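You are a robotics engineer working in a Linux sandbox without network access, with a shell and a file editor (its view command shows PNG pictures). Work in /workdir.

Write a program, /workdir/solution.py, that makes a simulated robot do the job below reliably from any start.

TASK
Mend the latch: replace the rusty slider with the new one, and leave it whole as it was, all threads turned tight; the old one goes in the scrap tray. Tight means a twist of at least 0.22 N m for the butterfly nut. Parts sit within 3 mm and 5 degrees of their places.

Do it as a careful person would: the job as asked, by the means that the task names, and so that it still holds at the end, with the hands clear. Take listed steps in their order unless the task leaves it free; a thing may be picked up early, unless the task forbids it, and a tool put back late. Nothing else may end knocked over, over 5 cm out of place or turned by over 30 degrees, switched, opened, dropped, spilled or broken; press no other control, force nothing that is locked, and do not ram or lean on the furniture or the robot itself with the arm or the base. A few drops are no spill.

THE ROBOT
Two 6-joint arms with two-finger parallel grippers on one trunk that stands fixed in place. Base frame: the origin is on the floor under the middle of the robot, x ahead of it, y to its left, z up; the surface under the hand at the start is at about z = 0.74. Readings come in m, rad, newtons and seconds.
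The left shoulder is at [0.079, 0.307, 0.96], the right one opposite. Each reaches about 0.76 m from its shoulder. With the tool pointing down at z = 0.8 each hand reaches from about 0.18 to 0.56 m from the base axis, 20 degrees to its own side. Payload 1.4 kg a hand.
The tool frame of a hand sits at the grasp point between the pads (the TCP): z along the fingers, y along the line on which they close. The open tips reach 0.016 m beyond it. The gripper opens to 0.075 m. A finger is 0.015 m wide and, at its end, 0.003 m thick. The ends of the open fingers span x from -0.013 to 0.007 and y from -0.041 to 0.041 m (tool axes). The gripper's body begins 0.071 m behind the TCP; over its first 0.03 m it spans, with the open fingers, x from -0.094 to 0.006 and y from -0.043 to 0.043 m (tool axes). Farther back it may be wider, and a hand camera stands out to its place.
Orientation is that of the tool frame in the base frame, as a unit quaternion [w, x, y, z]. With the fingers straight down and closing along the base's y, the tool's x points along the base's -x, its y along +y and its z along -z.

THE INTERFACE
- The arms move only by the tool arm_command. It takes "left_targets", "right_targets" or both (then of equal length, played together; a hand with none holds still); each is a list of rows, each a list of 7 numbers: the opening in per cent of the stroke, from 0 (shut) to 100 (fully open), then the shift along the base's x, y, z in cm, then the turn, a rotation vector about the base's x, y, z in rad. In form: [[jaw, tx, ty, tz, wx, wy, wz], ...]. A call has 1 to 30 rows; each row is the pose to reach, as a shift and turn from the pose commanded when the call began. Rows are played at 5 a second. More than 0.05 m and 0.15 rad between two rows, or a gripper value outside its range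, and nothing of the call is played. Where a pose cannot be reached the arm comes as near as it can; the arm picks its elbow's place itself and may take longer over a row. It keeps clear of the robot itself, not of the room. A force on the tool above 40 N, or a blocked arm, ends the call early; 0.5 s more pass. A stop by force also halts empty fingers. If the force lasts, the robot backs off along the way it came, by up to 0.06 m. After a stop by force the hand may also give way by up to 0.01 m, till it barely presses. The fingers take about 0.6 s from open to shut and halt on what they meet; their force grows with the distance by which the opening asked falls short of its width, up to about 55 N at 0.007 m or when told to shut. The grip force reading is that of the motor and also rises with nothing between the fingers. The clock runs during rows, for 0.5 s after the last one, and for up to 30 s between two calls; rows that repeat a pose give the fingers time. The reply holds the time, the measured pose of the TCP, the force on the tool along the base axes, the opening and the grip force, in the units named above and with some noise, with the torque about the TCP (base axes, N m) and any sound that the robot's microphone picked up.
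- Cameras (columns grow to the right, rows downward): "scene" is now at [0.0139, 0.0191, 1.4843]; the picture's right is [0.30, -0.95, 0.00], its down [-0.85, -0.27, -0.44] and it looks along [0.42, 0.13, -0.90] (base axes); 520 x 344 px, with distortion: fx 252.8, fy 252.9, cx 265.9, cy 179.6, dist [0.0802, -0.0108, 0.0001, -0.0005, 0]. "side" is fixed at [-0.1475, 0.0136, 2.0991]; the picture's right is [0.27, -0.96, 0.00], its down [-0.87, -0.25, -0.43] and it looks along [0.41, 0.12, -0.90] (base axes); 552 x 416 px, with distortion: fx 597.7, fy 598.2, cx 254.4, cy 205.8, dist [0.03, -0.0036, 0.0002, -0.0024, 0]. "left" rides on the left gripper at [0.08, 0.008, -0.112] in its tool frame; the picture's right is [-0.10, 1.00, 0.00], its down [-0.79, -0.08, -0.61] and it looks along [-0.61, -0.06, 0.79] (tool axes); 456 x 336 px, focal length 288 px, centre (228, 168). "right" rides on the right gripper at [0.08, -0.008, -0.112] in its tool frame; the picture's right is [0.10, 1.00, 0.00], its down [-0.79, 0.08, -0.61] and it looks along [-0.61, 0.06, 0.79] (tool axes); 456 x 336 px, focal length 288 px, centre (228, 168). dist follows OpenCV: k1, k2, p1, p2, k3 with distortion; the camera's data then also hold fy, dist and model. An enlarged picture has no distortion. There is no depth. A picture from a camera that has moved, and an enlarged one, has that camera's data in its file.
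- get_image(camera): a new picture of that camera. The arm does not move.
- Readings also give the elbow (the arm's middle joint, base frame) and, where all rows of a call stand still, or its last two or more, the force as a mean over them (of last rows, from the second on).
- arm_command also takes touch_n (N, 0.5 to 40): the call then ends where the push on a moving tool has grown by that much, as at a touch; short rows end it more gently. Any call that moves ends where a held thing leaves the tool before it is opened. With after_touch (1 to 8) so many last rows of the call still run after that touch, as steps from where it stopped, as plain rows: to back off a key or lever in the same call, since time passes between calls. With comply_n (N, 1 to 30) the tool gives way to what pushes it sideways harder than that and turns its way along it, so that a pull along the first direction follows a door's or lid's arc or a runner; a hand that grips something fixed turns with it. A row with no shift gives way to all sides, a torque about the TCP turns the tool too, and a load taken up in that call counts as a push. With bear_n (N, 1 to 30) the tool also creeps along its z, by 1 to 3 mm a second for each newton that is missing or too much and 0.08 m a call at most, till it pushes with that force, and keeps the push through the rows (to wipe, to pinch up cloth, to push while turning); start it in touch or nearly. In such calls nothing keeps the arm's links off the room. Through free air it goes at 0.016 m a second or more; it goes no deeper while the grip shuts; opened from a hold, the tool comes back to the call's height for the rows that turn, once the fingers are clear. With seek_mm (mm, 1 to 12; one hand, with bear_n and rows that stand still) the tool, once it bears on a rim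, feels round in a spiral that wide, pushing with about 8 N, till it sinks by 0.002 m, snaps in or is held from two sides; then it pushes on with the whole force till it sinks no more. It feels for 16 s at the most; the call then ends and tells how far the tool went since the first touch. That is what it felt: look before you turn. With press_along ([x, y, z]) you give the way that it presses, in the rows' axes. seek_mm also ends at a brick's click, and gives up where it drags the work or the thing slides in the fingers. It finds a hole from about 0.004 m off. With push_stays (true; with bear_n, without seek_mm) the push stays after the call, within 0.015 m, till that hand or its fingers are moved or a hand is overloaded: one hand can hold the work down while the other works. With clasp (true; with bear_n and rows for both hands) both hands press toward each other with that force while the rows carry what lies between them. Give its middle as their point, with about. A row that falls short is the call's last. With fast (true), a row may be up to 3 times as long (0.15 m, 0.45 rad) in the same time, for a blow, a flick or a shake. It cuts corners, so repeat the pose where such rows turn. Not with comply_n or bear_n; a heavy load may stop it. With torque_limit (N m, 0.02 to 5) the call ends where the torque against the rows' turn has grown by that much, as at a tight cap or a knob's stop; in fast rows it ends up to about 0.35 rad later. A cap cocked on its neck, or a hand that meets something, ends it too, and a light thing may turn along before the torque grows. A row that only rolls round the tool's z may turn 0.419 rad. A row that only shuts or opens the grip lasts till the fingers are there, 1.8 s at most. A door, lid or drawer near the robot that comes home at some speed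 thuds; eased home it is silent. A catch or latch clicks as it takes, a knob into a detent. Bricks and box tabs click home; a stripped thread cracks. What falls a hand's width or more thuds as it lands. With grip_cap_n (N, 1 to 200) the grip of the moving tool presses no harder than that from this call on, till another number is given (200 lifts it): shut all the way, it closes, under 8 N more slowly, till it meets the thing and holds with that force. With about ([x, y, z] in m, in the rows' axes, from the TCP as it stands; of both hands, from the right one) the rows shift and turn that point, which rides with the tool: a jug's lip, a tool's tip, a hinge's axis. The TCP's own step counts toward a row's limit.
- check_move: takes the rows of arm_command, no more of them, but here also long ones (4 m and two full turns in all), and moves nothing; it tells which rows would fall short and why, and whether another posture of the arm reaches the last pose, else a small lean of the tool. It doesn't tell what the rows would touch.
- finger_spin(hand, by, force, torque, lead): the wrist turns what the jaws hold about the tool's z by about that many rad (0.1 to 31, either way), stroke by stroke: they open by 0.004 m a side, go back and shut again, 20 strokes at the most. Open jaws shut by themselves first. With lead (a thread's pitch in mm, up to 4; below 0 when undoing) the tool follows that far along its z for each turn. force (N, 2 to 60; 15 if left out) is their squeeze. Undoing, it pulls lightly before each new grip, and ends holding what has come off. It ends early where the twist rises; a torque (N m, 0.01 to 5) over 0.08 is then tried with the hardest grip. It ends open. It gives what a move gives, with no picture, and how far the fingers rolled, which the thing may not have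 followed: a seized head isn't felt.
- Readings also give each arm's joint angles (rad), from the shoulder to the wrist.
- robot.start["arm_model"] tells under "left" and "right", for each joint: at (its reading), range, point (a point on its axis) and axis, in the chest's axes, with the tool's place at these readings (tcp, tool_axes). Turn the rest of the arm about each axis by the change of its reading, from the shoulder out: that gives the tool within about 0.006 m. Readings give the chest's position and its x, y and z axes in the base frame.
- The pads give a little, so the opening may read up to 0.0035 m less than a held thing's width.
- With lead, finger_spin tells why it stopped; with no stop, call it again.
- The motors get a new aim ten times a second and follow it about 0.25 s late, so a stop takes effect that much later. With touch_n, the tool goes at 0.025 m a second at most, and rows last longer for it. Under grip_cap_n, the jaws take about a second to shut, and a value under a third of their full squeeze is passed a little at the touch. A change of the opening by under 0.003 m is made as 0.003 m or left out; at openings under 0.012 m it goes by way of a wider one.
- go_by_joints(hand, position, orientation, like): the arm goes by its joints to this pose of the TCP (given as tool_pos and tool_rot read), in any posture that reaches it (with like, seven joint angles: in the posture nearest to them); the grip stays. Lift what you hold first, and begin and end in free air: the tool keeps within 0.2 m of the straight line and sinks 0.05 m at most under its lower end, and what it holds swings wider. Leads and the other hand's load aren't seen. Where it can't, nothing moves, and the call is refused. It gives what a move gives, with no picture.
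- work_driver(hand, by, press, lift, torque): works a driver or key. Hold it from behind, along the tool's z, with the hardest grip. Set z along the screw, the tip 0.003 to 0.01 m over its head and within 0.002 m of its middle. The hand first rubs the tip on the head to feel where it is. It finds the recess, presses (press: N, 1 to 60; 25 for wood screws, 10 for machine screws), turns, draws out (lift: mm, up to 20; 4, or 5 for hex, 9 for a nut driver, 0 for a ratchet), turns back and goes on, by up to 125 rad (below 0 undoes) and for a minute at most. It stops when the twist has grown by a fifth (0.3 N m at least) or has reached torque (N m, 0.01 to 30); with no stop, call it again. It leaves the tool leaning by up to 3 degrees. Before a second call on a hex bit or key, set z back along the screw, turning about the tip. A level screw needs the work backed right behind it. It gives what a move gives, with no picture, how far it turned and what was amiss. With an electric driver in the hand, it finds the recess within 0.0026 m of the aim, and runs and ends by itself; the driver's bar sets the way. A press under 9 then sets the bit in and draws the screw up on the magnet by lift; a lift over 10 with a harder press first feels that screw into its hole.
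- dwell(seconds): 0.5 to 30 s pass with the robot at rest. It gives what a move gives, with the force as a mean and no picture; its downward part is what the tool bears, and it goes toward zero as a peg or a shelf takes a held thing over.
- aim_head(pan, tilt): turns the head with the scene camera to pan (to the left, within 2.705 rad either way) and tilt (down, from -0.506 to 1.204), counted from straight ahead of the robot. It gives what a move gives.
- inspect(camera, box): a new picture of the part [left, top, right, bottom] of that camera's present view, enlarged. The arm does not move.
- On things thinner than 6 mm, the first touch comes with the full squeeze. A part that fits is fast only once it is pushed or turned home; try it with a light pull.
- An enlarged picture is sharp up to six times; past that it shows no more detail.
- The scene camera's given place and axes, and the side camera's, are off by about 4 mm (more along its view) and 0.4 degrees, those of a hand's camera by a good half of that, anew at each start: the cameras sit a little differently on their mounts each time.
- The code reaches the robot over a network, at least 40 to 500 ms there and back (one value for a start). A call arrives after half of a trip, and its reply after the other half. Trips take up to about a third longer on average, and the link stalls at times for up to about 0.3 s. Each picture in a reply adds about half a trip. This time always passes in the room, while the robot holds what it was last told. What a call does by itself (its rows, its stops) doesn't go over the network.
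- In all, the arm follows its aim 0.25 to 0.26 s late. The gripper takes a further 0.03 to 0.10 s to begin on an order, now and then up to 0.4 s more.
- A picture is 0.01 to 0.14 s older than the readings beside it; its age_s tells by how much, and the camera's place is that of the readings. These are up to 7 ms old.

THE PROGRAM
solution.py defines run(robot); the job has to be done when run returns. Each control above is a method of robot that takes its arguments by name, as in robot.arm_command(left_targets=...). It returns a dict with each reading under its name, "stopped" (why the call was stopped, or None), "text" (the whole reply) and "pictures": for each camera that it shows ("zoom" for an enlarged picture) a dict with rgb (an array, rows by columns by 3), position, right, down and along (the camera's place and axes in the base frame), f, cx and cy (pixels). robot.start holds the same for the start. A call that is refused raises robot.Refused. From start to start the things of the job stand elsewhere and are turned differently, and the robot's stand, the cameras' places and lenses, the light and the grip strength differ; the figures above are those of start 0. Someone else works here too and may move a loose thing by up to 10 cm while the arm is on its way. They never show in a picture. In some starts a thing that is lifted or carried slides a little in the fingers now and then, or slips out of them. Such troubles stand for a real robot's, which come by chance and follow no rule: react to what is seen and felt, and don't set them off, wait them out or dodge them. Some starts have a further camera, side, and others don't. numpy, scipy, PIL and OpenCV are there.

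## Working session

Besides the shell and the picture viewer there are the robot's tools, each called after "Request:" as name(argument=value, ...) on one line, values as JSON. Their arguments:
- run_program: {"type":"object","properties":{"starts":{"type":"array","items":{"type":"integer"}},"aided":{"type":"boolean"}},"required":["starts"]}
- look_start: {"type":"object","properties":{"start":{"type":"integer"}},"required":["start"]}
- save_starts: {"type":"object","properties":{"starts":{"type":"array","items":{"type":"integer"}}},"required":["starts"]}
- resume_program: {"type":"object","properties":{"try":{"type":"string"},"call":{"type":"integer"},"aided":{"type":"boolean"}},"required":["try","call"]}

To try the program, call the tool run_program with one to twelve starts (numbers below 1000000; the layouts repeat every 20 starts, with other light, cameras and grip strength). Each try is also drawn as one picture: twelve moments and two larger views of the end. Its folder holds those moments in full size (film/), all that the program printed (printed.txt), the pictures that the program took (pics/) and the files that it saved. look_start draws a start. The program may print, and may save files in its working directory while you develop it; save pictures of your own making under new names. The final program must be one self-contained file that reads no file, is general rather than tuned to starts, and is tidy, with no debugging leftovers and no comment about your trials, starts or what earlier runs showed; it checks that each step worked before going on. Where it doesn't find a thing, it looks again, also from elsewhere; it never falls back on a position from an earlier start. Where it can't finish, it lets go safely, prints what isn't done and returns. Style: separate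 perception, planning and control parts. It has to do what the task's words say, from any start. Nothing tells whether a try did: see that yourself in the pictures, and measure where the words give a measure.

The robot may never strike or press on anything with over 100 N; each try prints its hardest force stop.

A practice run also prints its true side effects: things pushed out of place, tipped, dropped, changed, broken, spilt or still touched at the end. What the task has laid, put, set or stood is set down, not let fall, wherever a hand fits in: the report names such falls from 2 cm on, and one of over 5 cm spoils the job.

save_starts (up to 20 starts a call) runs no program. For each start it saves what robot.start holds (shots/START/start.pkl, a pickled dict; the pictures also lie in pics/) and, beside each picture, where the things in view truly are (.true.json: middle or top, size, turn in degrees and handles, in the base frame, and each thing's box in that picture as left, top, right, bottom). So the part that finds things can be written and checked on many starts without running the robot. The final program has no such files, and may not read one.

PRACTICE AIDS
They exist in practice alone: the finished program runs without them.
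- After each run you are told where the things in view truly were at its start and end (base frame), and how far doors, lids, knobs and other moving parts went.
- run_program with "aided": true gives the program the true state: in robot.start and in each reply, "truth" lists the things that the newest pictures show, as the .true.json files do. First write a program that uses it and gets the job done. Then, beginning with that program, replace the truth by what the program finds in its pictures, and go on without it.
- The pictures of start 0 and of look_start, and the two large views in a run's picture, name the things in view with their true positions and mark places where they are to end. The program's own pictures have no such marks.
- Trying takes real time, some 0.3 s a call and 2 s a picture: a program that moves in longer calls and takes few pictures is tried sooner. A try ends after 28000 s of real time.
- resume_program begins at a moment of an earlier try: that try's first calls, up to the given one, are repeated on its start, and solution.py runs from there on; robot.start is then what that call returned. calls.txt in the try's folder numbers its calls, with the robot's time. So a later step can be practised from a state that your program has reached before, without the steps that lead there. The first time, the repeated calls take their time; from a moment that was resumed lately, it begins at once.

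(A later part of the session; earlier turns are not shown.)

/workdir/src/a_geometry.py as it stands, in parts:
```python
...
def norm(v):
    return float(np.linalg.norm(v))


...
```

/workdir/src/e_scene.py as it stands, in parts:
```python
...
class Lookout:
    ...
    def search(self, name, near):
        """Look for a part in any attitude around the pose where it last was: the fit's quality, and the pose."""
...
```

```bash
cd /workdir; cat src/n_space.py; cat dev/x_base.py dev/x_log.py dev/x_drop.py dev/srch.py dev/drops.py dev/lib.py dev/tr.sh
```

```text
# ======================================================================================
# Planning 2: keeping clear of things
# ======================================================================================

def lattice(*levels):
    """Points that fill a stack of rectangles (z, x0, x1, y0, y1 in mm), the closer the lower they lie."""
    levels, points = np.array(levels, float), []
    z = levels[0, 0]
    while z < levels[-1, 0]:
        spacing = 3 + 0.18 * z
        _, x0, x1, y0, y1 = (np.interp(z, levels[:, 0], column) for column in levels.T)
        points += itertools.product(*(np.linspace(a, b, int((b - a) / spacing) + 2) for a, b in ((x0, x1), (y0, y1))), [z])
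        z += spacing
    return np.array(points) * MM


class Space:
    """The room that is left between some things, given as (shape, pose)."""

    FINGER = lattice((0, -6.5, 6.5, 0, 3), (26, -7, 29, 0, 8), (51, -7, 50, 0, 19), (68, -7, 64, 0, 22))
    BODY = np.vstack([lattice((68, -7, 94, -48, 48), (100, -7, 94, -62, 62), (130, 9, 79, -35, 35), (160, 9, 79, -35, 35)),
                      lattice((100, -105, -55, -32, 32), (165, -105, -30, -32, 32))])

    def __init__(self, things):
        self.solids = [planes @ inv(T) for shape, T in things for planes in shape.solids]
        corners = [apply(T, c) for shape, T in things for c in shape.corners]
        self.bounds = np.array([(c.min(0) - 40 * MM, c.max(0) + 40 * MM) for c in corners])

    def clearance(self, points, margins=0.0):
        """The least distance from any point to any thing, less that point's margin; 30 mm at the most."""
        near = ((points > self.bounds[:, :1]) & (points < self.bounds[:, 1:])).all(2)
        margins = np.broadcast_to(margins, len(points))
        return min([30 * MM] + [((planes[:, :3] @ points[some].T + planes[:, 3:]).max(0) - margins[some]).min()
                                for planes, some in zip(self.solids, near) if some.any()])

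    def around_hand(self, chain, T, opening):
        """The clearance of fingers, gripper, camera and wrist."""
        finger = self.FINGER + (0, opening / 2, 0)
        points = np.vstack([finger, finger * (1, -1, 1), self.BODY])
        _, places, axes = chain.posture(T)
        wrist = places[4] + np.outer(np.linspace(-60, 60, 5) * MM, axes[4])
        return min(self.clearance(apply(T, points), 0.06 * points[:, 2]), self.clearance(wrist, 42 * MM),
                   apply(T, self.BODY)[:, 2].min() - TABLE - 6 * MM)

    def around_thing(self, name, T):
        points = SHAPES[name].points
        return self.clearance(apply(T, points[::len(points) // 120 + 1]))

    def route(self, chain, start, end, opening, load=None, hold=None):
        """The clearest way for a hand, as (pose, whether to swing there): up and in, across, and out and down."""
        def clearance(T):
            return min(self.around_hand(chain, T, opening), self.around_thing(load, T @ hold) if load else 1)

        def corner(T, level, radius):
            out = (T[:3, 3] - chain.base) * (1, 1, 0)
            return shift(*(out * min(0, radius / norm(out) - 1) + UP * max(0, TABLE + level - T[2, 3]))) @ T
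        ends = [(T[:3, 3], clearance(T) - 1 * MM) for T in (start, end)]
        least_room = min(0.06, chain.room(start), chain.room(end)) - 0.01
        best, best_legs = -16 * MM, None
        for level, radius, swing in sorted(itertools.product((0, 0.1, 0.125, 0.16, 0.21), (0.6, 0.44, 0.38, 0.32, 0.26), (False, True)),
                                           key=lambda way: way[0] - way[1]):
            legs = [(corner(start, level, radius), False), (corner(end, level, radius), swing), (end, False)]
            path = [start]
            for T, swung in legs:
                path += chain.between(path[-1], T, 20 * MM, swung)
            worst = 0 if chain.room(np.array(path)).min() > least_room else best
            for T in path[::2] + path[1::2]:
                if worst <= best:
                    break
                worst = min(worst, clearance(T) - min(18 * MM, *(gap_there + 0.3 * norm(T[:3, 3] - at) for at, gap_there in ends)))
            if worst > best:
                best, best_legs = worst, legs
            if best >= 0:
                break
        if best_legs is None:
            raise Trouble("there is no clear way for the hand")
        return best_legs

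import pickle,time
np.set_printoptions(precision=1,suppress=True,linewidth=200)
def fmt(T): return f'{T[:3,3]*1000} {rotvec(T)/DEG}'
class Spy:
    def __init__(s,r): s.r=r; s.start=r.start; s.Refused=r.Refused; s.n=0; s.last=r.start; s.log=[]; s.truth={t['name']:t for t in r.start.get('truth',[])}; s.t=0
    def __getattr__(s,k):
        def f(**kw):
            s.n+=1; s.last=x=getattr(s.r,k)(**kw); s.t=x.get('time',s.t)
            ex=[l for l in x['text'].split('\n') if not l.startswith(('time','left_','right_','chest','head','left joints','right joints','taken','stops so far')) and 'times; it has' not in l]
            if ex: s.__dict__.get('say',print)('   !!',k,ex)
            for p in (x.get('pictures') or {}).values():
                s.log.append(dict(n=s.n,pic=p,kw=kw,truth=x.get('truth'))); s.truth.update({t['name']:t for t in x.get('truth') or []})
            return x
        return f
    def save(s): pickle.dump(s.log,open('log.pkl','wb'))
TN={'plate':('latch plate',0),'holder':('lock holder',90),'new slider':('slider',0),'rusty slider':('rusty slider',0),'tray':('scrap tray',90),'first leaflet':('latch leaflet',90),'second leaflet':('radio leaflet',90),'lock':('cylinder lock',0),'pin':('stop pin',0),'cover':('latch cover',0)}
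def truepose(truth,name):
    n,d=TN[name]; t=truth.get(n)
    if t: return pose((*t['centre'][:2],t['foot_top_z'][0]),(0,0,(t['yaw']+d)*DEG))


import sys,traceback
OUT=open('trace.txt','w'); JOB=[]; FIX=[]
def say(*a):
    r=JOB[0]; print(r.n,'%.0fs'%r.t,*a,file=OUT,flush=True)
def v3(v,k=1000,d=1): return '['+' '.join(f'{x*k:.{d}f}' for x in v)+']'
def g6(g): return v3(g[:3])+v3(g[3:],1/DEG)
def hook(cls,name,after=None,before=None):
    f=getattr(cls,name)
    def g(s,*a,**k):
        b=before(s,*a,**k) if before else None
        r=f(s,*a,**k)
        if after: after(s,r,b,*a,**k)
        return r
    setattr(cls,name,g)
def gname(g): return f"w{g.width*1000:.0f}/{yaw_of(g.pose)/DEG:.0f}/{rotvec(spin(-yaw_of(g.pose))@g.pose)[1]/DEG:.0f}"
def sname(shape): return next((n for n,s in SHAPES.items() if s is shape),None)
def _fit(s,r,b,view,eye,parts,guess,spread,pivot=None,covers=()):
    who=sys._getframe(2).f_code.co_name
    if who not in('examine','<genexpr>'): say('  fit',who,sname(parts[0][0]),'q%.2f w%.2f n%d'%(s.quality,s.weakest,s.count),g6(s.step))
    JOB[0].log[-1].setdefault('fits',[]).append(dict(who=who,eye=eye,parts=[(sname(a),T) for a,T in parts],guess=guess,spread=spread,pivot=pivot,covers=[(sname(a),T) for a,T in covers],pose=s.pose,width={k:JOB[0].w.get(k) for k in('left','right')}))
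hook(Fit,'__init__',_fit)
hook(Lookout,'examine',lambda s,r,b,n,g:say(' examine',n,'%.2f'%r[0],v3(r[1][:3,3],1000,0),v3(rotvec(r[1]),1/DEG,0)))
def _note(s,r,b,*a): JOB[0].w[s.side]=s.width
hook(Arm,'note',_note)
def _gl(s,r,b,*T,**k): say('   ',sys._getframe(2).f_code.co_name,'z%.0f'%((T[-1][2,3]-TABLE)*1000),'off',g6(gap(T[-1],s.pose)),'F',v3(s.force,1,0),'w%.1f'%(s.width*1000))
hook(Arm,'glide',_gl)
def _mv(s,r,b,T,*a):
    who=sys._getframe(2).f_code.co_name
    if who=='turn_nut': say('    nut yaw %.1f'%(yaw_of(s.pose)/DEG),'off',g6(gap(T,s.pose)),'F',v3(s.force,1,0),'M %.2f'%s.torque[2],'w%.1f'%(s.width*1000))
hook(Arm,'move',_mv)
hook(Arm,'correct',lambda s,r,b,T:FIX.append(dict(n=JOB[0].n,side=s.side,read=s.read,true=T,loaded=s.burden[0],name=sys._getframe(2).f_locals.get('name'))))
def tr(*ns): return [(n,t['centre'],t['yaw'],t['tilt']) for n in ns for t in [JOB[0].truth.get(TN.get(n,[0])[0])] if t]
hook(Job,'move',lambda s,r,b,n,*a:say('MOVED',tr(n)),lambda s,n,side,g,sp:say('MOVE',n,side,gname(g),sp.carrier,v3(sp.place[:3,3],1000,0),'%.0f'%(yaw_of(sp.place)/DEG)))
hook(Hand,'travel',lambda s,r,b,T:say('  travel',s.arm.side,v3(T[:3,3],1000,0),'off',g6(gap(T,s.arm.pose)),'trim',g6(s.arm.trim)))
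for _n in('fit_slider','tighten','survey','free_hands'): hook(Job,_n,None,lambda s,*a,_n=_n:say(_n.upper(),*a))
def _tr(s,*a): Exception.__init__(s,*a); say('TROUBLE',*a)
Trouble.__init__=_tr
_run=run
def run(robot):
    robot=Spy(robot); robot.w={}; JOB.append(robot); robot.say=say; t=time.time()
    try: _run(robot)
    except Exception as e: say(traceback.format_exc()); print('CRASH',repr(e)[:150],traceback.extract_tb(e.__traceback__)[-1].line[:80])
    finally: robot.save(); pickle.dump(FIX,open('fix.pkl','wb')); print('real %.0fs'%(time.time()-t))

# experiment: let each thing fall once, somewhere on its way, and record how it lies
RNG=np.random.default_rng()
class Fell(Exception): pass
_follow=Arm.follow
def follow(s,legs,pace):
    hand=sys._getframe(1).f_locals.get('self')
    if isinstance(hand,Hand) and hand.load in DROPS:
        cs=[s.command]
        for T,sw in legs: cs+=s.chain.between(cs[-1],s.command_for(T),pace,sw)
        k=int(RNG.integers(1,len(cs))); DROPS.remove(hand.load)
        s.play(cs[:k]); s.jaw=hand.grip.width+14*MM; T=s.pose@hand.hold; say('DROP',hand.load,fmt(T))
        JOB[0].log.append(dict(n=-JOB[0].n,kw={},drop=(hand.load,T),places=dict(hand.scene.places)))
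        s.play((cs[k:k+1]*3)[:3]); raise Fell()
    _follow(s,legs,pace)
Arm.follow=follow
DROPS=[]
def jrun(s):
    s.survey(); R=JOB[0]; lk=s.lookout
    def shoot(name):
        for h in s.hands.values():
            if h.load: h.unload(); h.arm.move(shift(z=.06)@h.arm.pose)
            h.park()
        lk.go_to(lk.posts[0])
        for x in (0.58,0.32):
            for y in (-0.18,0.58,0.2): lk.zoom((x,y,TABLE),0.2)
        t=R.truth.get(TN[name][0]); say('LIES',name,t); print(name,t['centre'],t['yaw'],t['tilt'])
        lk.zoom(np.array(t['centre']),.115 if name in SLIDERS else .05)
    s.make_room()
    for n in PEGS: s.put_into('holder',n)
    for name,c in (('rusty slider','tray'),('pin','plate'),('lock','plate'),('new slider','plate')):
        DROPS.append(name)
        try: s.put_into(c,name)
        except Fell: shoot(name)
Job.run=jrun
from lib import *
C=pickle.load(open('/tmp/cases.pkl','rb'))
def setup(c):
    sc=Scene(); sc.places=dict(c['places']); fk=Fake.__new__(Fake); fk.L=c['pics']; fk.start={'pictures':{'scene':0}}
    fk.inspect=lambda camera,box,f=fk.inspect:f(camera,box)
    lk=Lookout(fk,sc); lk.go_to(lk.posts[0]); return lk
if __name__=='__main__':
  ims=[]
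  for k in map(int,sys.argv[1:]) if sys.argv[1:] else range(len(C)):
    c=C[k]; lk=setup(c); n=c['name']; t=time.time(); q,T=lk.search(n,c['T']); P=apply(T,np.vstack(SHAPES[n].corners))
    m=apply(T,SHAPES[n].middle); print(k,n[:5],'q%.2f'%q,(m-c['t']['centre'])*1000,'tilt %.0f/%d'%(tilt_of(T)/DEG,c['t']['tilt']),'%.0fs'%(time.time()-t))
    v=View(c['pics'][-1]['pic']); im=draw(v,[(SHAPES[n],np.eye(4))],inv(v.eye)@T,1 if n in SLIDERS else 1.3)
    im=cv2.resize(im[:,88:432],(250,250),interpolation=cv2.INTER_AREA) if n in SLIDERS else im[98:348,213:463].copy(); cv2.putText(im,str(k),(3,14),0,.5,(0,0,255)); ims.append(im)
  mont(ims,7,1,'/workdir/v/a.png')
from lib import *
def cases(pat='026'):
    out=[]
    for d in sorted(glob.glob(f'/workdir/runs/{pat}_start*/log.pkl')):
        L=pickle.load(open(d,'rb'))
        for i,e in enumerate(L):
            if 'drop' in e:
                P=L[i+1:i+9]; name=e['drop'][0]; tr={t['name']:t for p in L[:i+9] for t in p.get('truth') or []}
                out.append(dict(run=d.split('/')[-2],name=name,T=e['drop'][1],places=e['places'],pics=P,truth=tr,t=tr[TN[name][0]],call=P[0]['n']-1))
    return out
if __name__=='__main__':
    C=cases(); ims=[]
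    for k,c in enumerate(C):
        print(k,c['run'],c['call'],c['name'],'h%.0f'%((c['T'][2,3]-TABLE)*1000),'went %.0f'%(norm(np.array(c['t']['centre'])[:2]-c['T'][:2,3])*1000),c['t']['tilt'])
        im=c['pics'][-1]['pic']['rgb'][...,::-1]; im=cv2.resize(im[:,88:432] if c['name'] in SLIDERS else im[72:272,160:360],(250,250),interpolation=cv2.INTER_AREA); cv2.putText(im,str(k),(3,14),0,.5,(0,0,255)); ims.append(im)
    mont(ims,7,1,'/workdir/v/a.png')
import sys,glob,json,pickle,time
for f in sorted(glob.glob('/workdir/src/*.py')): exec(compile(open(f).read(),f,'exec'))
exec(open('/workdir/dev/x_base.py').read())
from rect import load
from mont import mont
def getlog(R): return {e['n']:e for e in pickle.load(open(glob.glob(f'/workdir/runs/{R}*/log.pkl')[0],'rb'))}
def match(view,T,pts,tan,sig):
    seen,pix,nrm=outline_in(view,T,pts,tan)
    off,cl=view.edges_across(pix,nrm,max(2,round(2.5*sig)))
    w=cl*np.exp(-.5*(off/sig)**2)
    k=w.argmax(1);i=np.arange(len(k))
    r=off[i,k];wt=w[i,k]**2/(w.sum(1)+0.05)
    n3=np.c_[nrm,-(nrm*seen[:,:2]).sum(1)/seen[:,2]]*view.f/seen[:,2:]
    return r,wt,n3,seen
def draw(view,parts,T,s=2,covers=(),im=None,gamma=1):
    if im is None:
        im=cv2.resize(view.rgb[...,::-1],None,fx=s,fy=s,interpolation=cv2.INTER_CUBIC);im=(255*(im/255.)**gamma).astype('u1')
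    pts,tan=visible_edges(view,parts,T,covers)
    if len(pts)==0: return im
    r,wt,_,_=match(view,T,pts,tan,1)
    for (u,v),w in zip(view.pixels(apply(T,pts)),wt):
        cv2.circle(im,(int((u+.5)*s),int((v+.5)*s)),1 if s>1.2 else 0,(0,255,0) if w>.3 else (255,0,255),-1)
    return im
def drawfit(f,s=1.5,**k): return draw(f.view,f.parts,f.to_camera@f.pose,s,f.covers,**k)
def layout(s):
    truth={t['name']:t for f in glob.glob(f'/workdir/shots/{s%20}/pics/*.true.json') for t in json.load(open(f))['things']}
    P={n:truepose(truth,n) for n in ('plate','holder','new slider','tray',*LEAFLETS)}
    if P['holder'] is None: P['holder']=shift(*(P['second leaflet'][:3,3]-(.219,-.57,0)))
    if P['second leaflet'] is None: P['second leaflet']=shift(.219,-.57)@P['holder']@spin(np.pi)
    if P['first leaflet'] is None: P['first leaflet']=shift(.19,-.1)@P['holder']
    if P['tray'] is None: t=truth['scrap']; P['tray']=pose((*t['top'][:2],.74),(0,0,(t['yaw']+90)*DEG))
    return P
class Fake:
    "serves the head pictures of a logged survey"
    def __init__(s,R,first=0):
        s.L=[e for e in getlog(R).values() if e['kw'].get('camera')=='scene' and e['n']>=first]; s.start={'pictures':{'scene':0}}; s.n=0
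        k=[i for i,e in enumerate(s.L) if 'box' not in e['kw']]+[len(s.L)]; s.L=s.L[k[0]:k[1]]
    def aim_head(s,**k): pass
    def get_image(s,camera): return {'pictures':{'scene':s.L[0]['pic']}}
    def inspect(s,camera,box):
        e=min(s.L[1:],key=lambda e:np.abs(np.array(e['kw']['box'])-box).sum()); b=e['kw']['box']
        if np.abs(np.array(b)-box).max()<.08*(b[3]-b[1]): return {'pictures':{'zoom':e['pic']}}
        w=View(s.L[0]['pic']); k=w.width/(box[2]-box[0]); p=dict(e['pic']); p.update(f=w.f*k,cx=(w.cx-box[0])*k,cy=(w.cy-box[1])*k)
        g=np.stack(np.meshgrid(np.arange(w.width),np.arange(w.height)),-1); r=View(p).rays(g); im=np.zeros((w.height,w.width,3),'u1')
        for v in sorted((View(e['pic']) for e in s.L),key=lambda v:v.f):
            px=v.pixels(r).astype('f4'); m=v.shows(px.reshape(-1,2)).reshape(im.shape[:2]); im[m]=cv2.remap(v.rgb,px,None,cv2.INTER_CUBIC)[m]
        p['rgb']=im; return {'pictures':{'zoom':p}}
#!/bin/bash
# tr.sh RUN from to : trace lines by call number
awk -v a=$2 -v b=$3 '$1>=a && $1<=b' /workdir/runs/$1*/trace.txt | sed 's/  */ /g; s/ [0-9]*s / /; s/-0\.0/0/g; s/\b0\.0/0/g; s/\b0\././g' | cut -c1-${4:-150}
```

```bash
cd /workdir; cat src/a_geometry.py | sed -n 1,93p; for s in 71 73 64; do echo == $s; grep -n -B14 -A2 TROUBLE runs/026_start$s/trace.txt | head -20 | sed 's/  */ /g' | cut -c1-150; done
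```

```text
import itertools
from collections import Counter, namedtuple

import cv2
import numpy as np
from scipy.spatial import ConvexHull
from scipy.spatial.transform import Rotation

MM = 0.001
DEG = np.pi / 180
UP = np.array([0.0, 0.0, 1.0])
TABLE = 0.74


class Trouble(Exception):
    """A step did not work."""


# ======================================================================================
# Geometry: poses are 4 x 4 matrices, in metres
# ======================================================================================

def pose(position=(0, 0, 0), turn=(0, 0, 0)):
    """Pose from a position and a rotation vector or matrix."""
    T = np.eye(4)
    turn = np.asarray(turn, float)
    T[:3, :3] = turn if turn.ndim == 2 else cv2.Rodrigues(turn)[0]
    T[:3, 3] = position
    return T


def frame(position, axes):
    """Pose from a position and three roughly square axes."""
    return pose(position, Rotation.from_matrix(np.array(axes, float).T).as_matrix())


def shift(x=0.0, y=0.0, z=0.0):
    return pose((x, y, z))


def roll(angle):
    return pose(turn=(angle, 0, 0))


def pitch(angle):
    return pose(turn=(0, angle, 0))


def spin(angle):
    return pose(turn=(0, 0, angle))


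def inv(T):
    return pose(-T[:3, :3].T @ T[:3, 3], T[:3, :3].T)


def apply(T, points):
    return np.asarray(points, float) @ T[:3, :3].T + T[:3, 3]


def rotvec(T):
    return Rotation.from_matrix(T[:3, :3]).as_rotvec()


def yaw_of(T):
    """The turn about the vertical that is left when a pose is set upright by the shortest way."""
    return np.arctan2(T[1, 0] - T[0, 1], T[0, 0] + T[1, 1])


def tilt_of(T):
    return np.arccos(np.clip(T[..., 2, 2], -1, 1))


def wrap(angle, period=2 * np.pi):
    return (angle + period / 2) % period - period / 2


def norm(v):
    return float(np.linalg.norm(v))


def unit(v):
    return v / np.maximum(np.linalg.norm(v, axis=-1, keepdims=True), 1e-12)


def gap(A, B):
    """The shift and the turn (6 numbers, outer axes) that take pose A to pose B."""
    return np.r_[B[:3, 3] - A[:3, 3], rotvec(B[:3, :3] @ A[:3, :3].T)]


def nudged(T, step):
    """Pose T shifted and turned about its own origin by step (6 numbers, outer axes)."""
    return pose(T[:3, 3] + step[:3], pose(turn=step[3:])[:3, :3] @ T[:3, :3])
== 71
59-74 186s MOVED [('pin', [0.413, 0.627, 0.781], -2.0, 0)]
60-74 186s MOVE rusty slider left w6/90/-30 tray [5 0 4] 0
61-76 194s travel left [367 430 823] off [-1.3 1.8 -1.0][0.0 0.9 0.7] trim [0.6 0.3 1.9][0.1 -0.2 -0.1]
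62-77 194s fit locate plate q0.64 w0.63 n1011 [6.8 3.3 -2.1][-1.4 -0.8 -1.3]
63-78 199s settle z56 off [-0.1 -0.0 1.2][-0.0 0.0 -0.2] F [1 0 -1] w26.6
64-79 199s fit locate plate q0.61 w0.58 n991 [-0.3 1.1 -0.5][-0.1 0.1 0.0]
65-79 199s fit measure rusty slider q0.72 w0.71 n254 [0.1 -0.1 -0.1][-0.0 -0.0 0.0]
66-80 205s centre_on z35 off [-0.0 0.3 0.8][0.2 0.0 -0.0] F [0 0 -2] w26.6
67-82 212s shove z35 off [-1.2 -3.8 -0.2][-0.7 0.3 -0.4] F [-0 -1 -0] w26.6
68-83 217s shove z35 off [-1.3 -4.0 -0.2][-0.7 0.1 -0.5] F [0 -0 -1] w26.6
69-84 222s shove z35 off [-1.1 -4.3 -0.1][-0.7 0.1 -0.1] F [1 0 0] w26.6
70-85 228s shove z35 off [-1.3 -4.3 -0.7][-0.9 0.3 -0.2] F [0 1 1] w26.6
71-86 232s centre_on z35 off [1.0 0.6 0.9][0.2 -0.2 -0.1] F [-0 -1 -1] w26.6
72-88 239s slide z32 off [1.8 -21.1 3.2][-3.7 -0.0 -1.3] F [-2 -7 1] w7.0
73:89 241s TROUBLE the rusty slider does not slide
74-89 241s Traceback (most recent call last):
75- File "solution.py", line 1793, in run
== 73
66-82 202s MOVE rusty slider left w6/90/-40 tray [5 0 4] 0
67-84 209s travel left [368 422 825] off [-0.0 0.3 -1.7][-0.2 0.8 0.1] trim [0.5 0.6 1.4][0.1 -0.1 -0.2]
68-85 209s fit locate plate q0.58 w0.56 n894 [1.5 4.7 -0.4][-0.1 -0.3 -0.3]
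69-86 214s settle z56 off [0.3 0.5 0.8][-0.0 0.2 -0.1] F [0 -0 -1] w25.9
70-87 214s fit locate plate q0.62 w0.59 n926 [-1.7 0.5 -0.1][-0.1 -0.4 -0.2]
71-87 214s fit measure rusty slider q0.65 w0.60 n243 [-0.0 0.2 0.1][0.0 0.1 -0.1]
72-88 220s centre_on z37 off [-1.5 -0.2 -0.5][-0.1 0.2 -0.1] F [0 -0 -0] w25.9
73-89 224s centre_on z37 off [-0.1 0.3 0.3][0.1 -0.1 -0.2] F [1 0 -0] w25.9
74-91 230s shove z37 off [-1.7 -4.3 -0.6][-0.8 0.2 -0.6] F [-0 -2 0] w25.9
75-92 235s shove z37 off [-1.8 -4.3 -1.4][-0.9 0.3 -0.5] F [-0 0 -0] w25.9
76-93 240s shove z37 off [-1.2 -4.4 -0.6][-0.9 0.3 -0.5] F [-0 -1 -0] w25.9
77-94 246s shove z37 off [-1.3 -5.2 -1.1][-1.1 0.3 -0.5] F [-0 -0 0] w25.9
78-95 250s centre_on z37 off [-0.5 -0.4 -0.7][-0.2 0.1 -0.2] F [-0 -0 -1] w25.9
79-97 257s slide z32 off [1.2 -23.2 3.6][-4.2 -0.3 -2.0] F [-4 -8 3] w7.0
80:98 259s TROUBLE the rusty slider does not slide
81-98 259s Traceback (most recent call last):
82- File "solution.py", line 1793, in run
== 64
60-76 207s MOVED [('pin', [0.464, 0.577, 0.781], -151.0, 0)]
61-76 207s MOVE rusty slider left w6/90/-30 tray [5 1 4] 8
62-77 212s travel left [460 367 823] off [-0.4 -1.0 -3.4][-0.6 0.5 -0.4] trim [0.7 -0.3 1.0][-0.1 -0.1 -0.1]
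63-78 212s fit locate plate q0.63 w0.62 n1013 [1.6 -1.2 0.0][-0.4 -1.2 -0.6]
64-79 218s settle z56 off [-0.1 -0.2 0.3][-0.1 0.0 -0.1] F [-1 0 -2] w26.4
65-80 218s fit locate plate q0.58 w0.55 n956 [0.2 0.6 -0.2][-0.1 0.1 -0.0]
66-80 218s fit measure rusty slider q0.68 w0.60 n254 [0.0 -0.1 -0.1][-0.0 0.0 0.0]
67-81 224s centre_on z35 off [0.4 -0.6 -0.1][-0.2 0.1 -0.1] F [-0 -0 0] w26.4
68-82 230s shove z35 off [-2.1 -3.9 -1.2][-0.8 0.6 -0.4] F [-1 -0 0] w26.4
69-83 236s shove z35 off [-2.0 -4.3 -2.1][-0.7 0.5 -0.3] F [1 0 0] w26.4
70-84 241s shove z35 off [-2.2 -3.8 -1.6][-0.7 0.4 -0.3] F [-0 0 -0] w26.4
71-85 247s shove z35 off [-1.4 -3.5 -1.6][-0.7 0.4 -0.2] F [-2 -2 -0] w26.4
72-86 251s centre_on z35 off [0.2 -1.0 -0.1][-0.2 0.0 0.2] F [0 0 -0] w26.4
73-88 258s slide z29 off [-1.1 -18.7 4.8][-2.7 0.8 -1.2] F [-1 -4 2] w6.9
74:89 260s TROUBLE the rusty slider does not slide
75-89 260s Traceback (most recent call last):
76- File "solution.py", line 1793, in run
```

View /workdir/v/a.png

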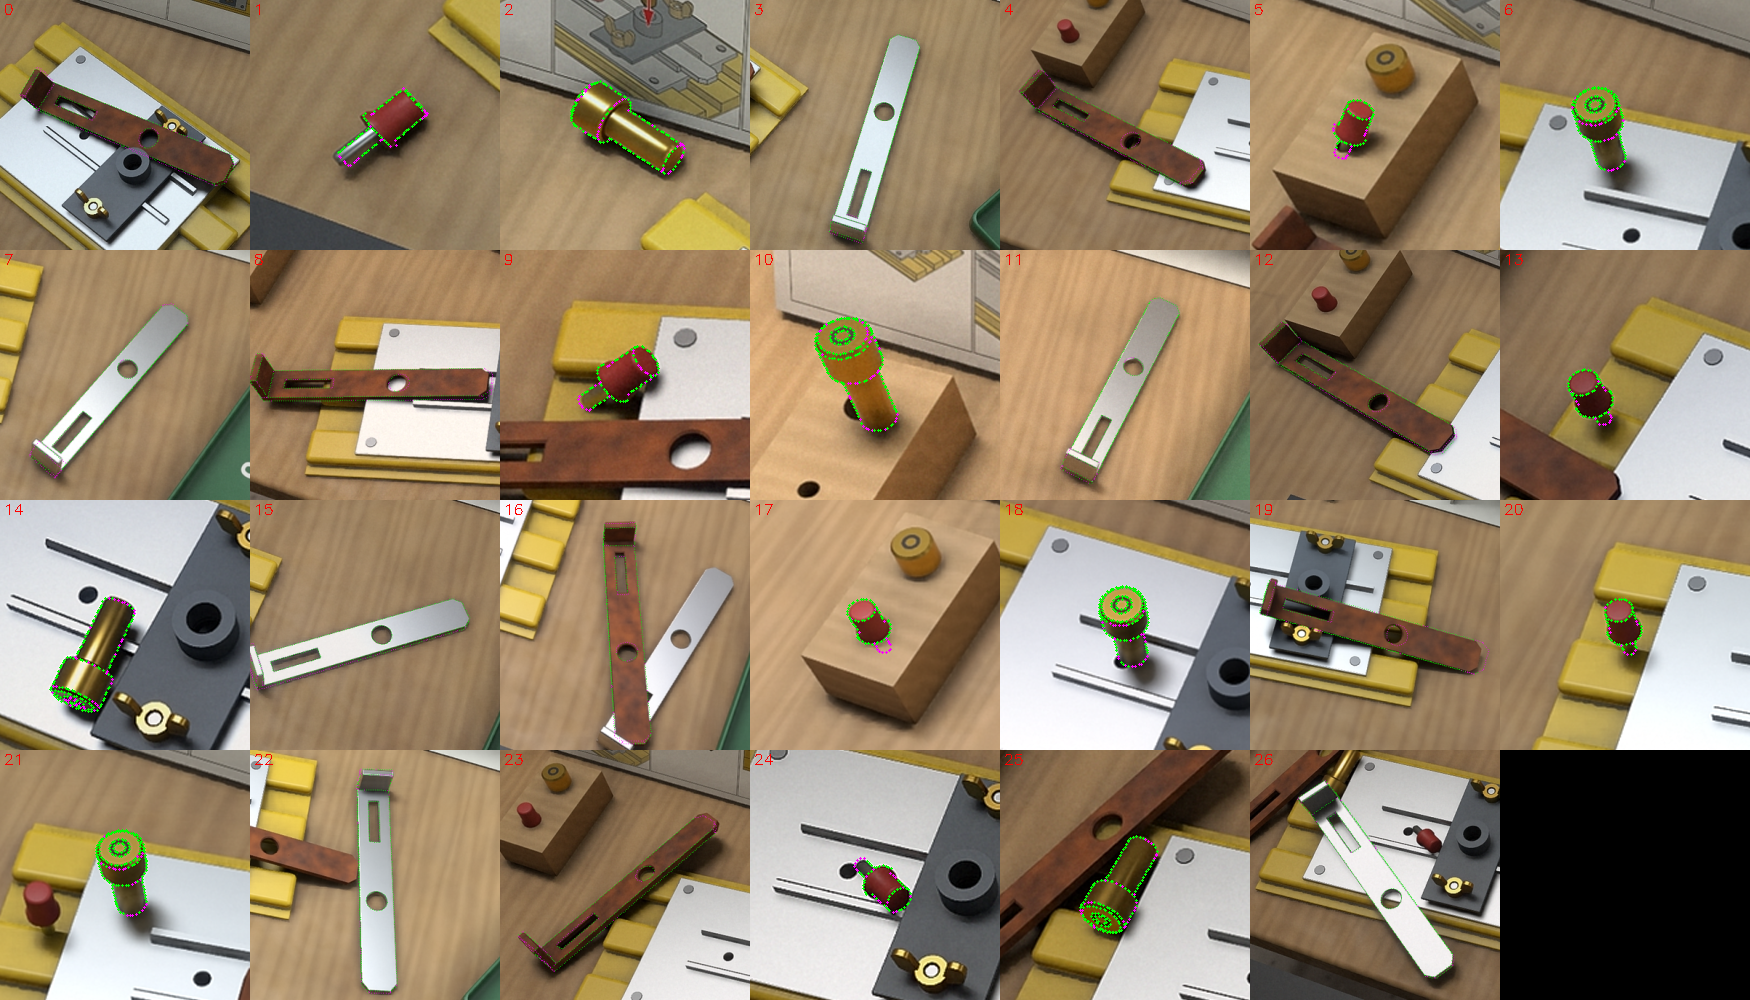

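```bash
cd /workdir; grep -h '!!' runs/02[3-6]*/trace.txt | sed 's/^[0-9]* [0-9]*s *//' | sed 's/[0-9.]\+/N/g' | cut -c1-260 | sort | uniq -c | sort -rn | head -20
python3 - <<'E'
import glob,re,numpy as np
first=[];rest=[]
for f in sorted(glob.glob('runs/02[56]*/trace.txt')):
    seen=set();side=None
    for l in open(f):
        m=re.search(r'travel (left|right)',l)
        if m: side=m[1]
        m=re.search(r'fit locate (.*) q([\d.]+) w([\d.]+) n\d+ \[(.*?)\]\[(.*?)\]',l)
        if m and float(m[2])>.3 and float(m[3])>.22:
            v=np.array(m[4].split(),float); (rest if side in seen else first).append((round(np.linalg.norm(v[:2]),1),abs(v[2]),m[1],f[5:16],l.split()[0])); seen.add(side)
print(len(first),sorted(first)[-6:]); print(len(rest),sorted(rest)[-12:])
E
```

```text
     56 !! arm_command ['heard: pop']
     10 !! arm_command ['heard: snap']
      6 !! arm_command ['stopped in row N (left hand): the held thing left the tool; the commanded pose is now the measured one']
      2 !! arm_command ['the left forearm leant on something, up to N N']
22 [(np.float64(7.8), np.float64(1.5), 'plate', '025_start71', '24'), (np.float64(9.2), np.float64(2.2), 'holder', '026_start54', '23'), (np.float64(11.0), np.float64(0.8), 'plate', '025_start76', '24'), (np.float64(11.2), np.float64(10.0), 'holder', '025_start65', '23'), (np.float64(20.2), np.float64(4.0), 'holder', '025_start61', '23'), (np.float64(20.4), np.float64(3.8), 'holder', '026_start61', '23')]
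585 [(np.float64(9.4), np.float64(2.4), 'holder', '025_start76', '36'), (np.float64(9.6), np.float64(2.3), 'plate', '025_start61', '151'), (np.float64(9.7), np.float64(1.6), 'plate', '025_start71', '82'), (np.float64(9.8), np.float64(1.8), 'holder', '025_start65', '49'), (np.float64(9.8), np.float64(1.9), 'rusty slider', '026_start65', '165'), (np.float64(9.9), np.float64(0.3), 'holder', '025_start76', '62'), (np.float64(10.0), np.float64(0.0), 'plate', '025_start76', '51'), (np.float64(10.1), np.float64(4.4), 'holder', '025_start71', '68'), (np.float64(10.4), np.float64(10.4), 'plate', '025_start65', '37'), (np.float64(10.9), np.float64(1.4), 'holder', '025_start65', '221'), (np.float64(11.2), np.float64(9.1), 'plate', '026_start65', '34'), (np.float64(11.3), np.float64(1.6), 'rusty slider', '025_start64', '100')]
```

```bash
cd /workdir; cat dev/mock.py dev/mock_stubs.py; sed -n 1,200p src/m_chain.py | grep -n "def \|\"\"\"" ; grep -n "def \|self\.[a-z]* =" src/b_shapes.py
```

```text
"kinematic mock: exercises the control and planning code with perception stubbed"
from plan_t import *
class Refused(Exception): pass
class Mock:
    Refused=Refused
    def __init__(s,lay,events=None):
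        s.start=st; s.true=mkscene(layout(lay)); s.n=0; s.t=0; s.held={}; s.events=events or (lambda s:None)
        s.T={k:pose(st[k+'_tool_pos'],Rotation.from_quat(np.roll(st[k+'_tool_rot'],-1)).as_matrix()) for k in('left','right')}; s.cmd=dict(s.T); s.w=dict(left=.075,right=.075); s.tw=0
    def arm_command(s,**k):
        (key,rows),=k.items(); side=key.split('_')[0]; R=np.array(rows); s.n+=1; s.t+=.2*len(R)+.8; text=''
        d=np.diff(np.vstack([np.zeros(7),R]),axis=0)
        if len(R)>30 or np.linalg.norm(d[:,1:4],axis=1).max()>5 or max(norm(gap(pose(turn=a),pose(turn=b))[3:]) for a,b in zip(np.vstack([np.zeros(3),R[:,4:]]),R[:,4:]))>.15: print('REFUSED'); raise Refused('row')
        old=s.T[side]; s.cmd[side]=s.T[side]=nudged(s.cmd[side],np.r_[R[-1,1:4]/100,R[-1,4:]]); H=s.T[side]@TOOL_TO_HAND; jaw=R[-1,0]*.00075; tr=s.true
        if side in s.held:
            n,h=s.held[side]; low=apply(H@h,np.vstack(SHAPES[n].corners))[:,2].min()
            if low<TABLE: s.T[side]=shift(z=TABLE-low)@s.T[side]; H=s.T[side]@TOOL_TO_HAND
            if n in NUTS: s.tw-=gap(old,s.T[side])[5]
            if n in PEGS: text='heard: snap'
            if jaw>0: tr.put(n,H@h); del s.held[side]; s.tw=0
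        if side not in s.held:
            if jaw==0 and s.w[side]>0:
                d,n,w=min((norm(gap(tr.pose(n)@g.pose,H)*[1,1,1,.02,.02,.02]),n,g.width) for n in (*SLIDERS,*PEGS,*NUTS,'holder') if tr.knows(n) for g in grips_for(n))
                if d<.008: s.held[side]=(n,inv(H)@tr.pose(n)); tr.take(n); jaw=w
            s.w[side]=jaw
        s.events(s)
        r=dict(text=text,stopped=None)
        for k,T in s.T.items(): r.update({k+'_tool_pos':T[:3,3],k+'_tool_rot':np.roll(Rotation.from_matrix(T[:3,:3]).as_quat(),1),k+'_width':s.w[k],k+'_ft_force':np.zeros(3),k+'_ft_torque':[0,0,s.tw]})
        return r
exec(open('/workdir/dev/mock_stubs.py').read())
_mv=Job.move
def mv(s,n,side,g,sp): print(f"{n[:3]}:{side[0]}{gname(g)}>{sp.carrier or ''}",end=' ',flush=True); return _mv(s,n,side,g,sp)
Job.move=mv
if __name__=='__main__':
    for lay in sys.argv[1:]:
        m=Mock(int(lay)); print(lay,end=' '); t=time.time(); run(m); print('   ',m.n,'moves %.0fs'%m.t,'cpu %.0fs'%(time.time()-t))
HandCamera.view=lambda s,points=None:None
HandCamera.reading=lambda s,v:s.robot.T[s.side]@TOOL_TO_HAND
HandCamera.calibrate=lambda s,w:True
HandCamera.locate=lambda s,view,hand,*a:nudged(hand,np.full(6,1e-6))
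HandCamera.in_fingers=lambda s,n,hold,w:hold
Scene.measure=lambda s,n,*a:s.places[n][1]
def _sv(s,names):
    tr=s.robot.true; s.scene.ground=tr.ground
    for n in names: s.scene.put(n,tr.pose(n))
    return []
Lookout.survey=_sv
Arm.STIFFNESS=Arm.STIFFNESS*1e4
_sh=Hand.shove
def _shove(s,n,e): _sh(s,n,e); s.arm.robot.true.put(n,s.scene.pose(n))
Hand.shove=_shove
12:    """An arm: a swivel, three hinges in one upright plane, and a wrist that rolls and twists.
14:    Points in that plane are complex numbers: outward + 1j * height."""
18:    def __init__(self, model, chest):
33:    def posture(self, T):
34:        """The six joints' angles, places and axes for one hand pose or an array of them."""
47:        def spatial(flat):
54:    def jacobian(self, T):
58:    def room(self, T):
59:        """How far (rad) the joints stay from their ends and from a straight elbow; below 0: out of reach."""
64:    def bearing(self, T):
67:    def between(self, A, B, pace, swing=False):
68:        """Hand poses from A to B, straight or swinging round the swivel; the wrist never passes its ends."""
69:        def numbers(T):
74:        def hand(n):
83:    def parked(self):
84:        """A hand pose beside the robot, out of the other arm's way and of the head's sight."""
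10:    def __init__(self, step=2.0):
11:        self.step = step
12:        self.points = np.zeros((0, 3))
13:        self.tangents = np.zeros((0, 3))
14:        self.corners = []
15:        self.solids = []
16:        self.barrels = []
19:    def radius(self):
23:    def top(self):
27:    def middle(self):
30:    def _add(self, points, tangents):
31:        self.points = np.vstack([self.points, points * MM])
32:        self.tangents = np.vstack([self.tangents, unit(tangents)])
34:    def line(self, a, b):
40:    def outline(self, corners, z):
45:    def circle(self, x, y, radius, z):
52:    def solid(self, corners):
57:    def block(self, xs, ys, zs):
60:    def prism(self, corners, low, high, foot=True):
68:    def box(self, x0, x1, y0, y1, low, high, foot=True):
71:    def cylinder(self, x, y, radius, low, high, foot=True, top=True):
81:    def edges(self, eye):
96:    def hides(self, eye, points, margin=-0.15 * MM):
```

```bash
cd /workdir; grep -B2 -A2 -E 'left the tool|leant' runs/02[3-6]*/trace.txt | sed 's/runs\///; s/\/trace.txt//; s/  */ /g' | cut -c1-170
```

```text
025_start64-98 281s FIT_SLIDER
025_start64-98 281s MOVE new slider left w6/90/-40 plate [20 0 18] 0
025_start64:99 286s !! arm_command ['the left forearm leant on something, up to 9 N']
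025_start64-99 286s travel left [546 49 807] off [22.1 -6.8 31.4][-1.5 -6.1 0.5] trim [0.4 -0.8 1.1][-0.1 -0.2 -0.1]
025_start64-100 286s fit locate rusty slider q0.63 w0.48 n148 [-11.0 -2.5 -1.6][0.0 0.1 -0.2]
025_start64:101 291s !! arm_command ['the left forearm leant on something, up to 11 N']
025_start64-101 291s settle z38 off [-0.7 -0.5 -0.9][0.1 0.1 -0.1] F [-3 -0 0] w25.8 
025_start64-102 291s fit locate rusty slider q0.65 w0.49 n348 [-0.6 -3.3 -0.6][0.1 -0.4 0.3]
--
025_start67-80 234s SURVEY
025_start67-80 234s FREE_HANDS
025_start67:84 242s !! arm_command ['stopped in row 14 (left hand): the held thing left the tool; the commanded pose is now the measured one']
025_start67:84 242s TROUBLE the left arm stopped: stopped in row 14 (left hand): the held thing left the tool; the commanded pose is now the measured one
025_start67-84 242s SURVEY
025_start67-84 242s FREE_HANDS
--
025_start71-91 256s SURVEY
025_start71-91 256s FREE_HANDS
025_start71:95 264s !! arm_command ['stopped in row 16 (left hand): the held thing left the tool; the commanded pose is now the measured one']
025_start71:95 264s TROUBLE the left arm stopped: stopped in row 16 (left hand): the held thing left the tool; the commanded pose is now the measured one
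025_start71-95 264s SURVEY
025_start71-95 264s FREE_HANDS
--
025_start73-95 240s SURVEY
025_start73-95 240s FREE_HANDS
025_start73:98 246s !! arm_command ['stopped in row 11 (left hand): the held thing left the tool; the commanded pose is now the measured one']
025_start73:98 246s TROUBLE the left arm stopped: stopped in row 11 (left hand): the held thing left the tool; the commanded pose is now the measured one
025_start73-98 246s SURVEY
025_start73-98 246s FREE_HANDS
--
025_start75-32 75s !! arm_command ['heard: pop']
025_start75-32 75s draw_peg z61 off [-0.3 0.4 0.2][0.2 -0.0 -0.2] F [0 0 -1] w22.9 heard: pop
025_start75:33 78s !! arm_command ['stopped in row 8 (left hand): the held thing left the tool; the commanded pose is now the measured one']
025_start75:33 78s TROUBLE the left arm stopped: stopped in row 8 (left hand): the held thing left the tool; the commanded pose is now the measured one
025_start75-33 78s SURVEY
025_start75-33 78s FREE_HANDS
--
025_start77-96 259s fit locate rusty slider q0.69 w0.62 n333 [-0.4 1.8 0.0][-0.1 -0.2 -0.0]
025_start77-97 264s grasp z17 off [-0.7 -0.3 1.2][0.0 0.1 0.0] F [-2 0 -0] w25.7 
025_start77:99 268s !! arm_command ['stopped in row 9 (left hand): the held thing left the tool; the commanded pose is now the measured one']
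025_start77:99 268s TROUBLE the left arm stopped: stopped in row 9 (left hand): the held thing left the tool; the commanded pose is now the measured one
025_start77-99 268s SURVEY
025_start77-99 268s FREE_HANDS
--
025_start77-122 314s fit locate rusty slider q0.70 w0.63 n336 [0.2 1.1 0.4][-0.1 -0.1 0.0]
025_start77-123 320s grasp z17 off [-0.0 1.0 -0.8][0.1 -0.0 0.0] F [-4 -0 1] w25.9 
025_start77:127 330s !! arm_command ['stopped in row 8 (left hand): the held thing left the tool; the commanded pose is now the measured one']
025_start77:127 330s TROUBLE the left arm stopped: stopped in row 8 (left hand): the held thing left the tool; the commanded pose is now the measured one
025_start77-127 330s SURVEY
025_start77-127 330s FREE_HANDS
```

```bash
cd /workdir; dev/tr.sh 025_start77 92 135 130; ls runs/025_start64 runs/025_start64/film; cat runs/025_start64/printed.txt | head; dev/tr.sh 025_start64 88 108 130
```

```text
93 travel left [503 381 805] off [1.4 -.1 5.4][-.3 -.9 -.1] trim [.8 0 1.6][.1 -.1 0]
94 fit locate rusty slider q0.67 w0.58 n309 [2.3 -.4 -1.7][.4 -.1 .2]
95 settle z38 off [.5 .3 1.3][.2 -.2 0] F [1 -2 1] w25.7 
96 fit locate rusty slider q0.69 w0.62 n333 [-.4 1.8 0][-.1 -.2 0]
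97 grasp z17 off [-.7 -.3 1.2][0 .1 0] F [-2 0 -0] w25.7 
99 !! arm_command ['stopped in row 9 (left hand): the held thing left the tool; the commanded pose is now the measured one']
99 TROUBLE the left arm stopped: stopped in row 9 (left hand): the held thing left the tool; the commanded pose is now the measure
99 SURVEY
99 FREE_HANDS
104 travel left [98 517 990] off [1.2 -.2 -.9][.7 .4 .2] trim [.6 -.1 1.1][0 -.1 0]
112 examine plate .65 [412 167 740] [0 0 -84]
113 examine tray .67 [429 -163 740] [0 0 -4]
114 examine first leaflet .67 [707 -46 740] [0 0 179]
115 examine second leaflet .75 [679 439 740] [0 0 -3]
116 examine holder .55 [487 525 740] [0 0 -1]
116 examine rusty slider 00 [380 -56 740] [0 0 -9]
117 examine rusty slider .77 [400 375 740] [0 0 179]
118 examine new slider .75 [380 -56 740] [0 0 -10]
118 MOVE rusty slider left w6/-90/-30 tray [5 0 4] 0
119 travel left [502 379 805] off [3.0 -.2 6.4][-.5 -1.0 -.3] trim [.6 -.1 1.1][0 -.1 0]
120 fit locate rusty slider q0.71 w0.63 n302 [-1.3 .6 -.5][.3 .3 .4]
121 settle z38 off [-.5 -.4 .8][0 .1 .1] F [2 -0 -1] w25.9 
122 fit locate rusty slider q0.70 w0.63 n336 [.2 1.1 .4][-.1 -.1 0]
123 grasp z17 off [0 1.0 -.8][.1 0 0] F [-4 -0 1] w25.9 
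127 !! arm_command ['stopped in row 8 (left hand): the held thing left the tool; the commanded pose is now the measured one']
127 TROUBLE the left arm stopped: stopped in row 8 (left hand): the held thing left the tool; the commanded pose is now the measur
127 SURVEY
127 FREE_HANDS
133 travel left [98 517 990] off [0 1.3 -3.8][-.6 .4 .2] trim [.8 .1 .8][0 -.1 0]
runs/025_start64:
calls.txt
film
film.png
fix.pkl
log.pkl
pics
printed.txt
solution.py
trace.txt

runs/025_start64/film:
00_0s.png
01_51s.png
02_94s.png
03_164s.png
04_270s.png
05_380s.png
06_594s.png
07_777s.png
08_958s.png
09_1175s.png
10_1317s.png
11_1543s.png
Trouble in fitting the lock: the lock does not find its hole.
Trouble in fitting the lock: the lock does not find its hole.
Trouble in fitting the lock: the lock does not find its hole.
Trouble in fitting the lock: the lock does not find its hole.
Trouble in fitting the lock: the lock does not find its hole.
Not done: fitting the lock, the last look.
real 2970s
88 slide z22 off [5.1 -10.9 10.4][-3.1 -1.1 .2] F [-2 -1 2] w6.6 
91 travel left [510 -34 808] off [2.9 -.6 12.2][-.6 -.6 0] trim [.4 -.4 .6][0 -.1 -.1]
92 fit in_fingers rusty slider q0.72 w0.54 n295 [1.5 .6 -.4][0 -.3 -.4]
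93 fit locate tray q0.60 w0.09 n51 [.7 .3 -.3][-.1 0 .5]
93 fit locate tray q0.59 w0.46 n133 [9.1 1.7 5.7][-1.1 0 -.1]
94 settle z48 off [0 1.3 -1.3][.1 .1 0] F [-4 2 -2] w6.6 
95 set_down z14 off [1.3 -2.8 5.2][-.7 -.3 -.1] F [-0 0 -2] w6.6 
98 MOVED []
98 FIT_SLIDER
98 MOVE new slider left w6/90/-40 plate [20 0 18] 0
99 !! arm_command ['the left forearm leant on something, up to 9 N']
99 travel left [546 49 807] off [22.1 -6.8 31.4][-1.5 -6.1 .5] trim [.4 -.8 1.1][-.1 -.2 -.1]
100 fit locate rusty slider q0.63 w0.48 n148 [-11.0 -2.5 -1.6][0 .1 -.2]
101 !! arm_command ['the left forearm leant on something, up to 11 N']
101 settle z38 off [-.7 -.5 -.9][.1 .1 -.1] F [-3 -0 0] w25.8 
102 fit locate rusty slider q0.65 w0.49 n348 [-.6 -3.3 -.6][.1 -.4 .3]
103 grasp z19 off [-.7 .8 -1.7][.2 .2 0] F [4 -1 -1] w25.8 
107 travel left [491 484 823] off [4.3 -1.7 10.2][.2 -1.0 -.8] trim [.7 -.6 1.4][-.1 -.2 -.1]
108 fit in_fingers rusty slider q0.64 w0.53 n287 [1.2 .6 -1.3][.3 .9 -.4]
```

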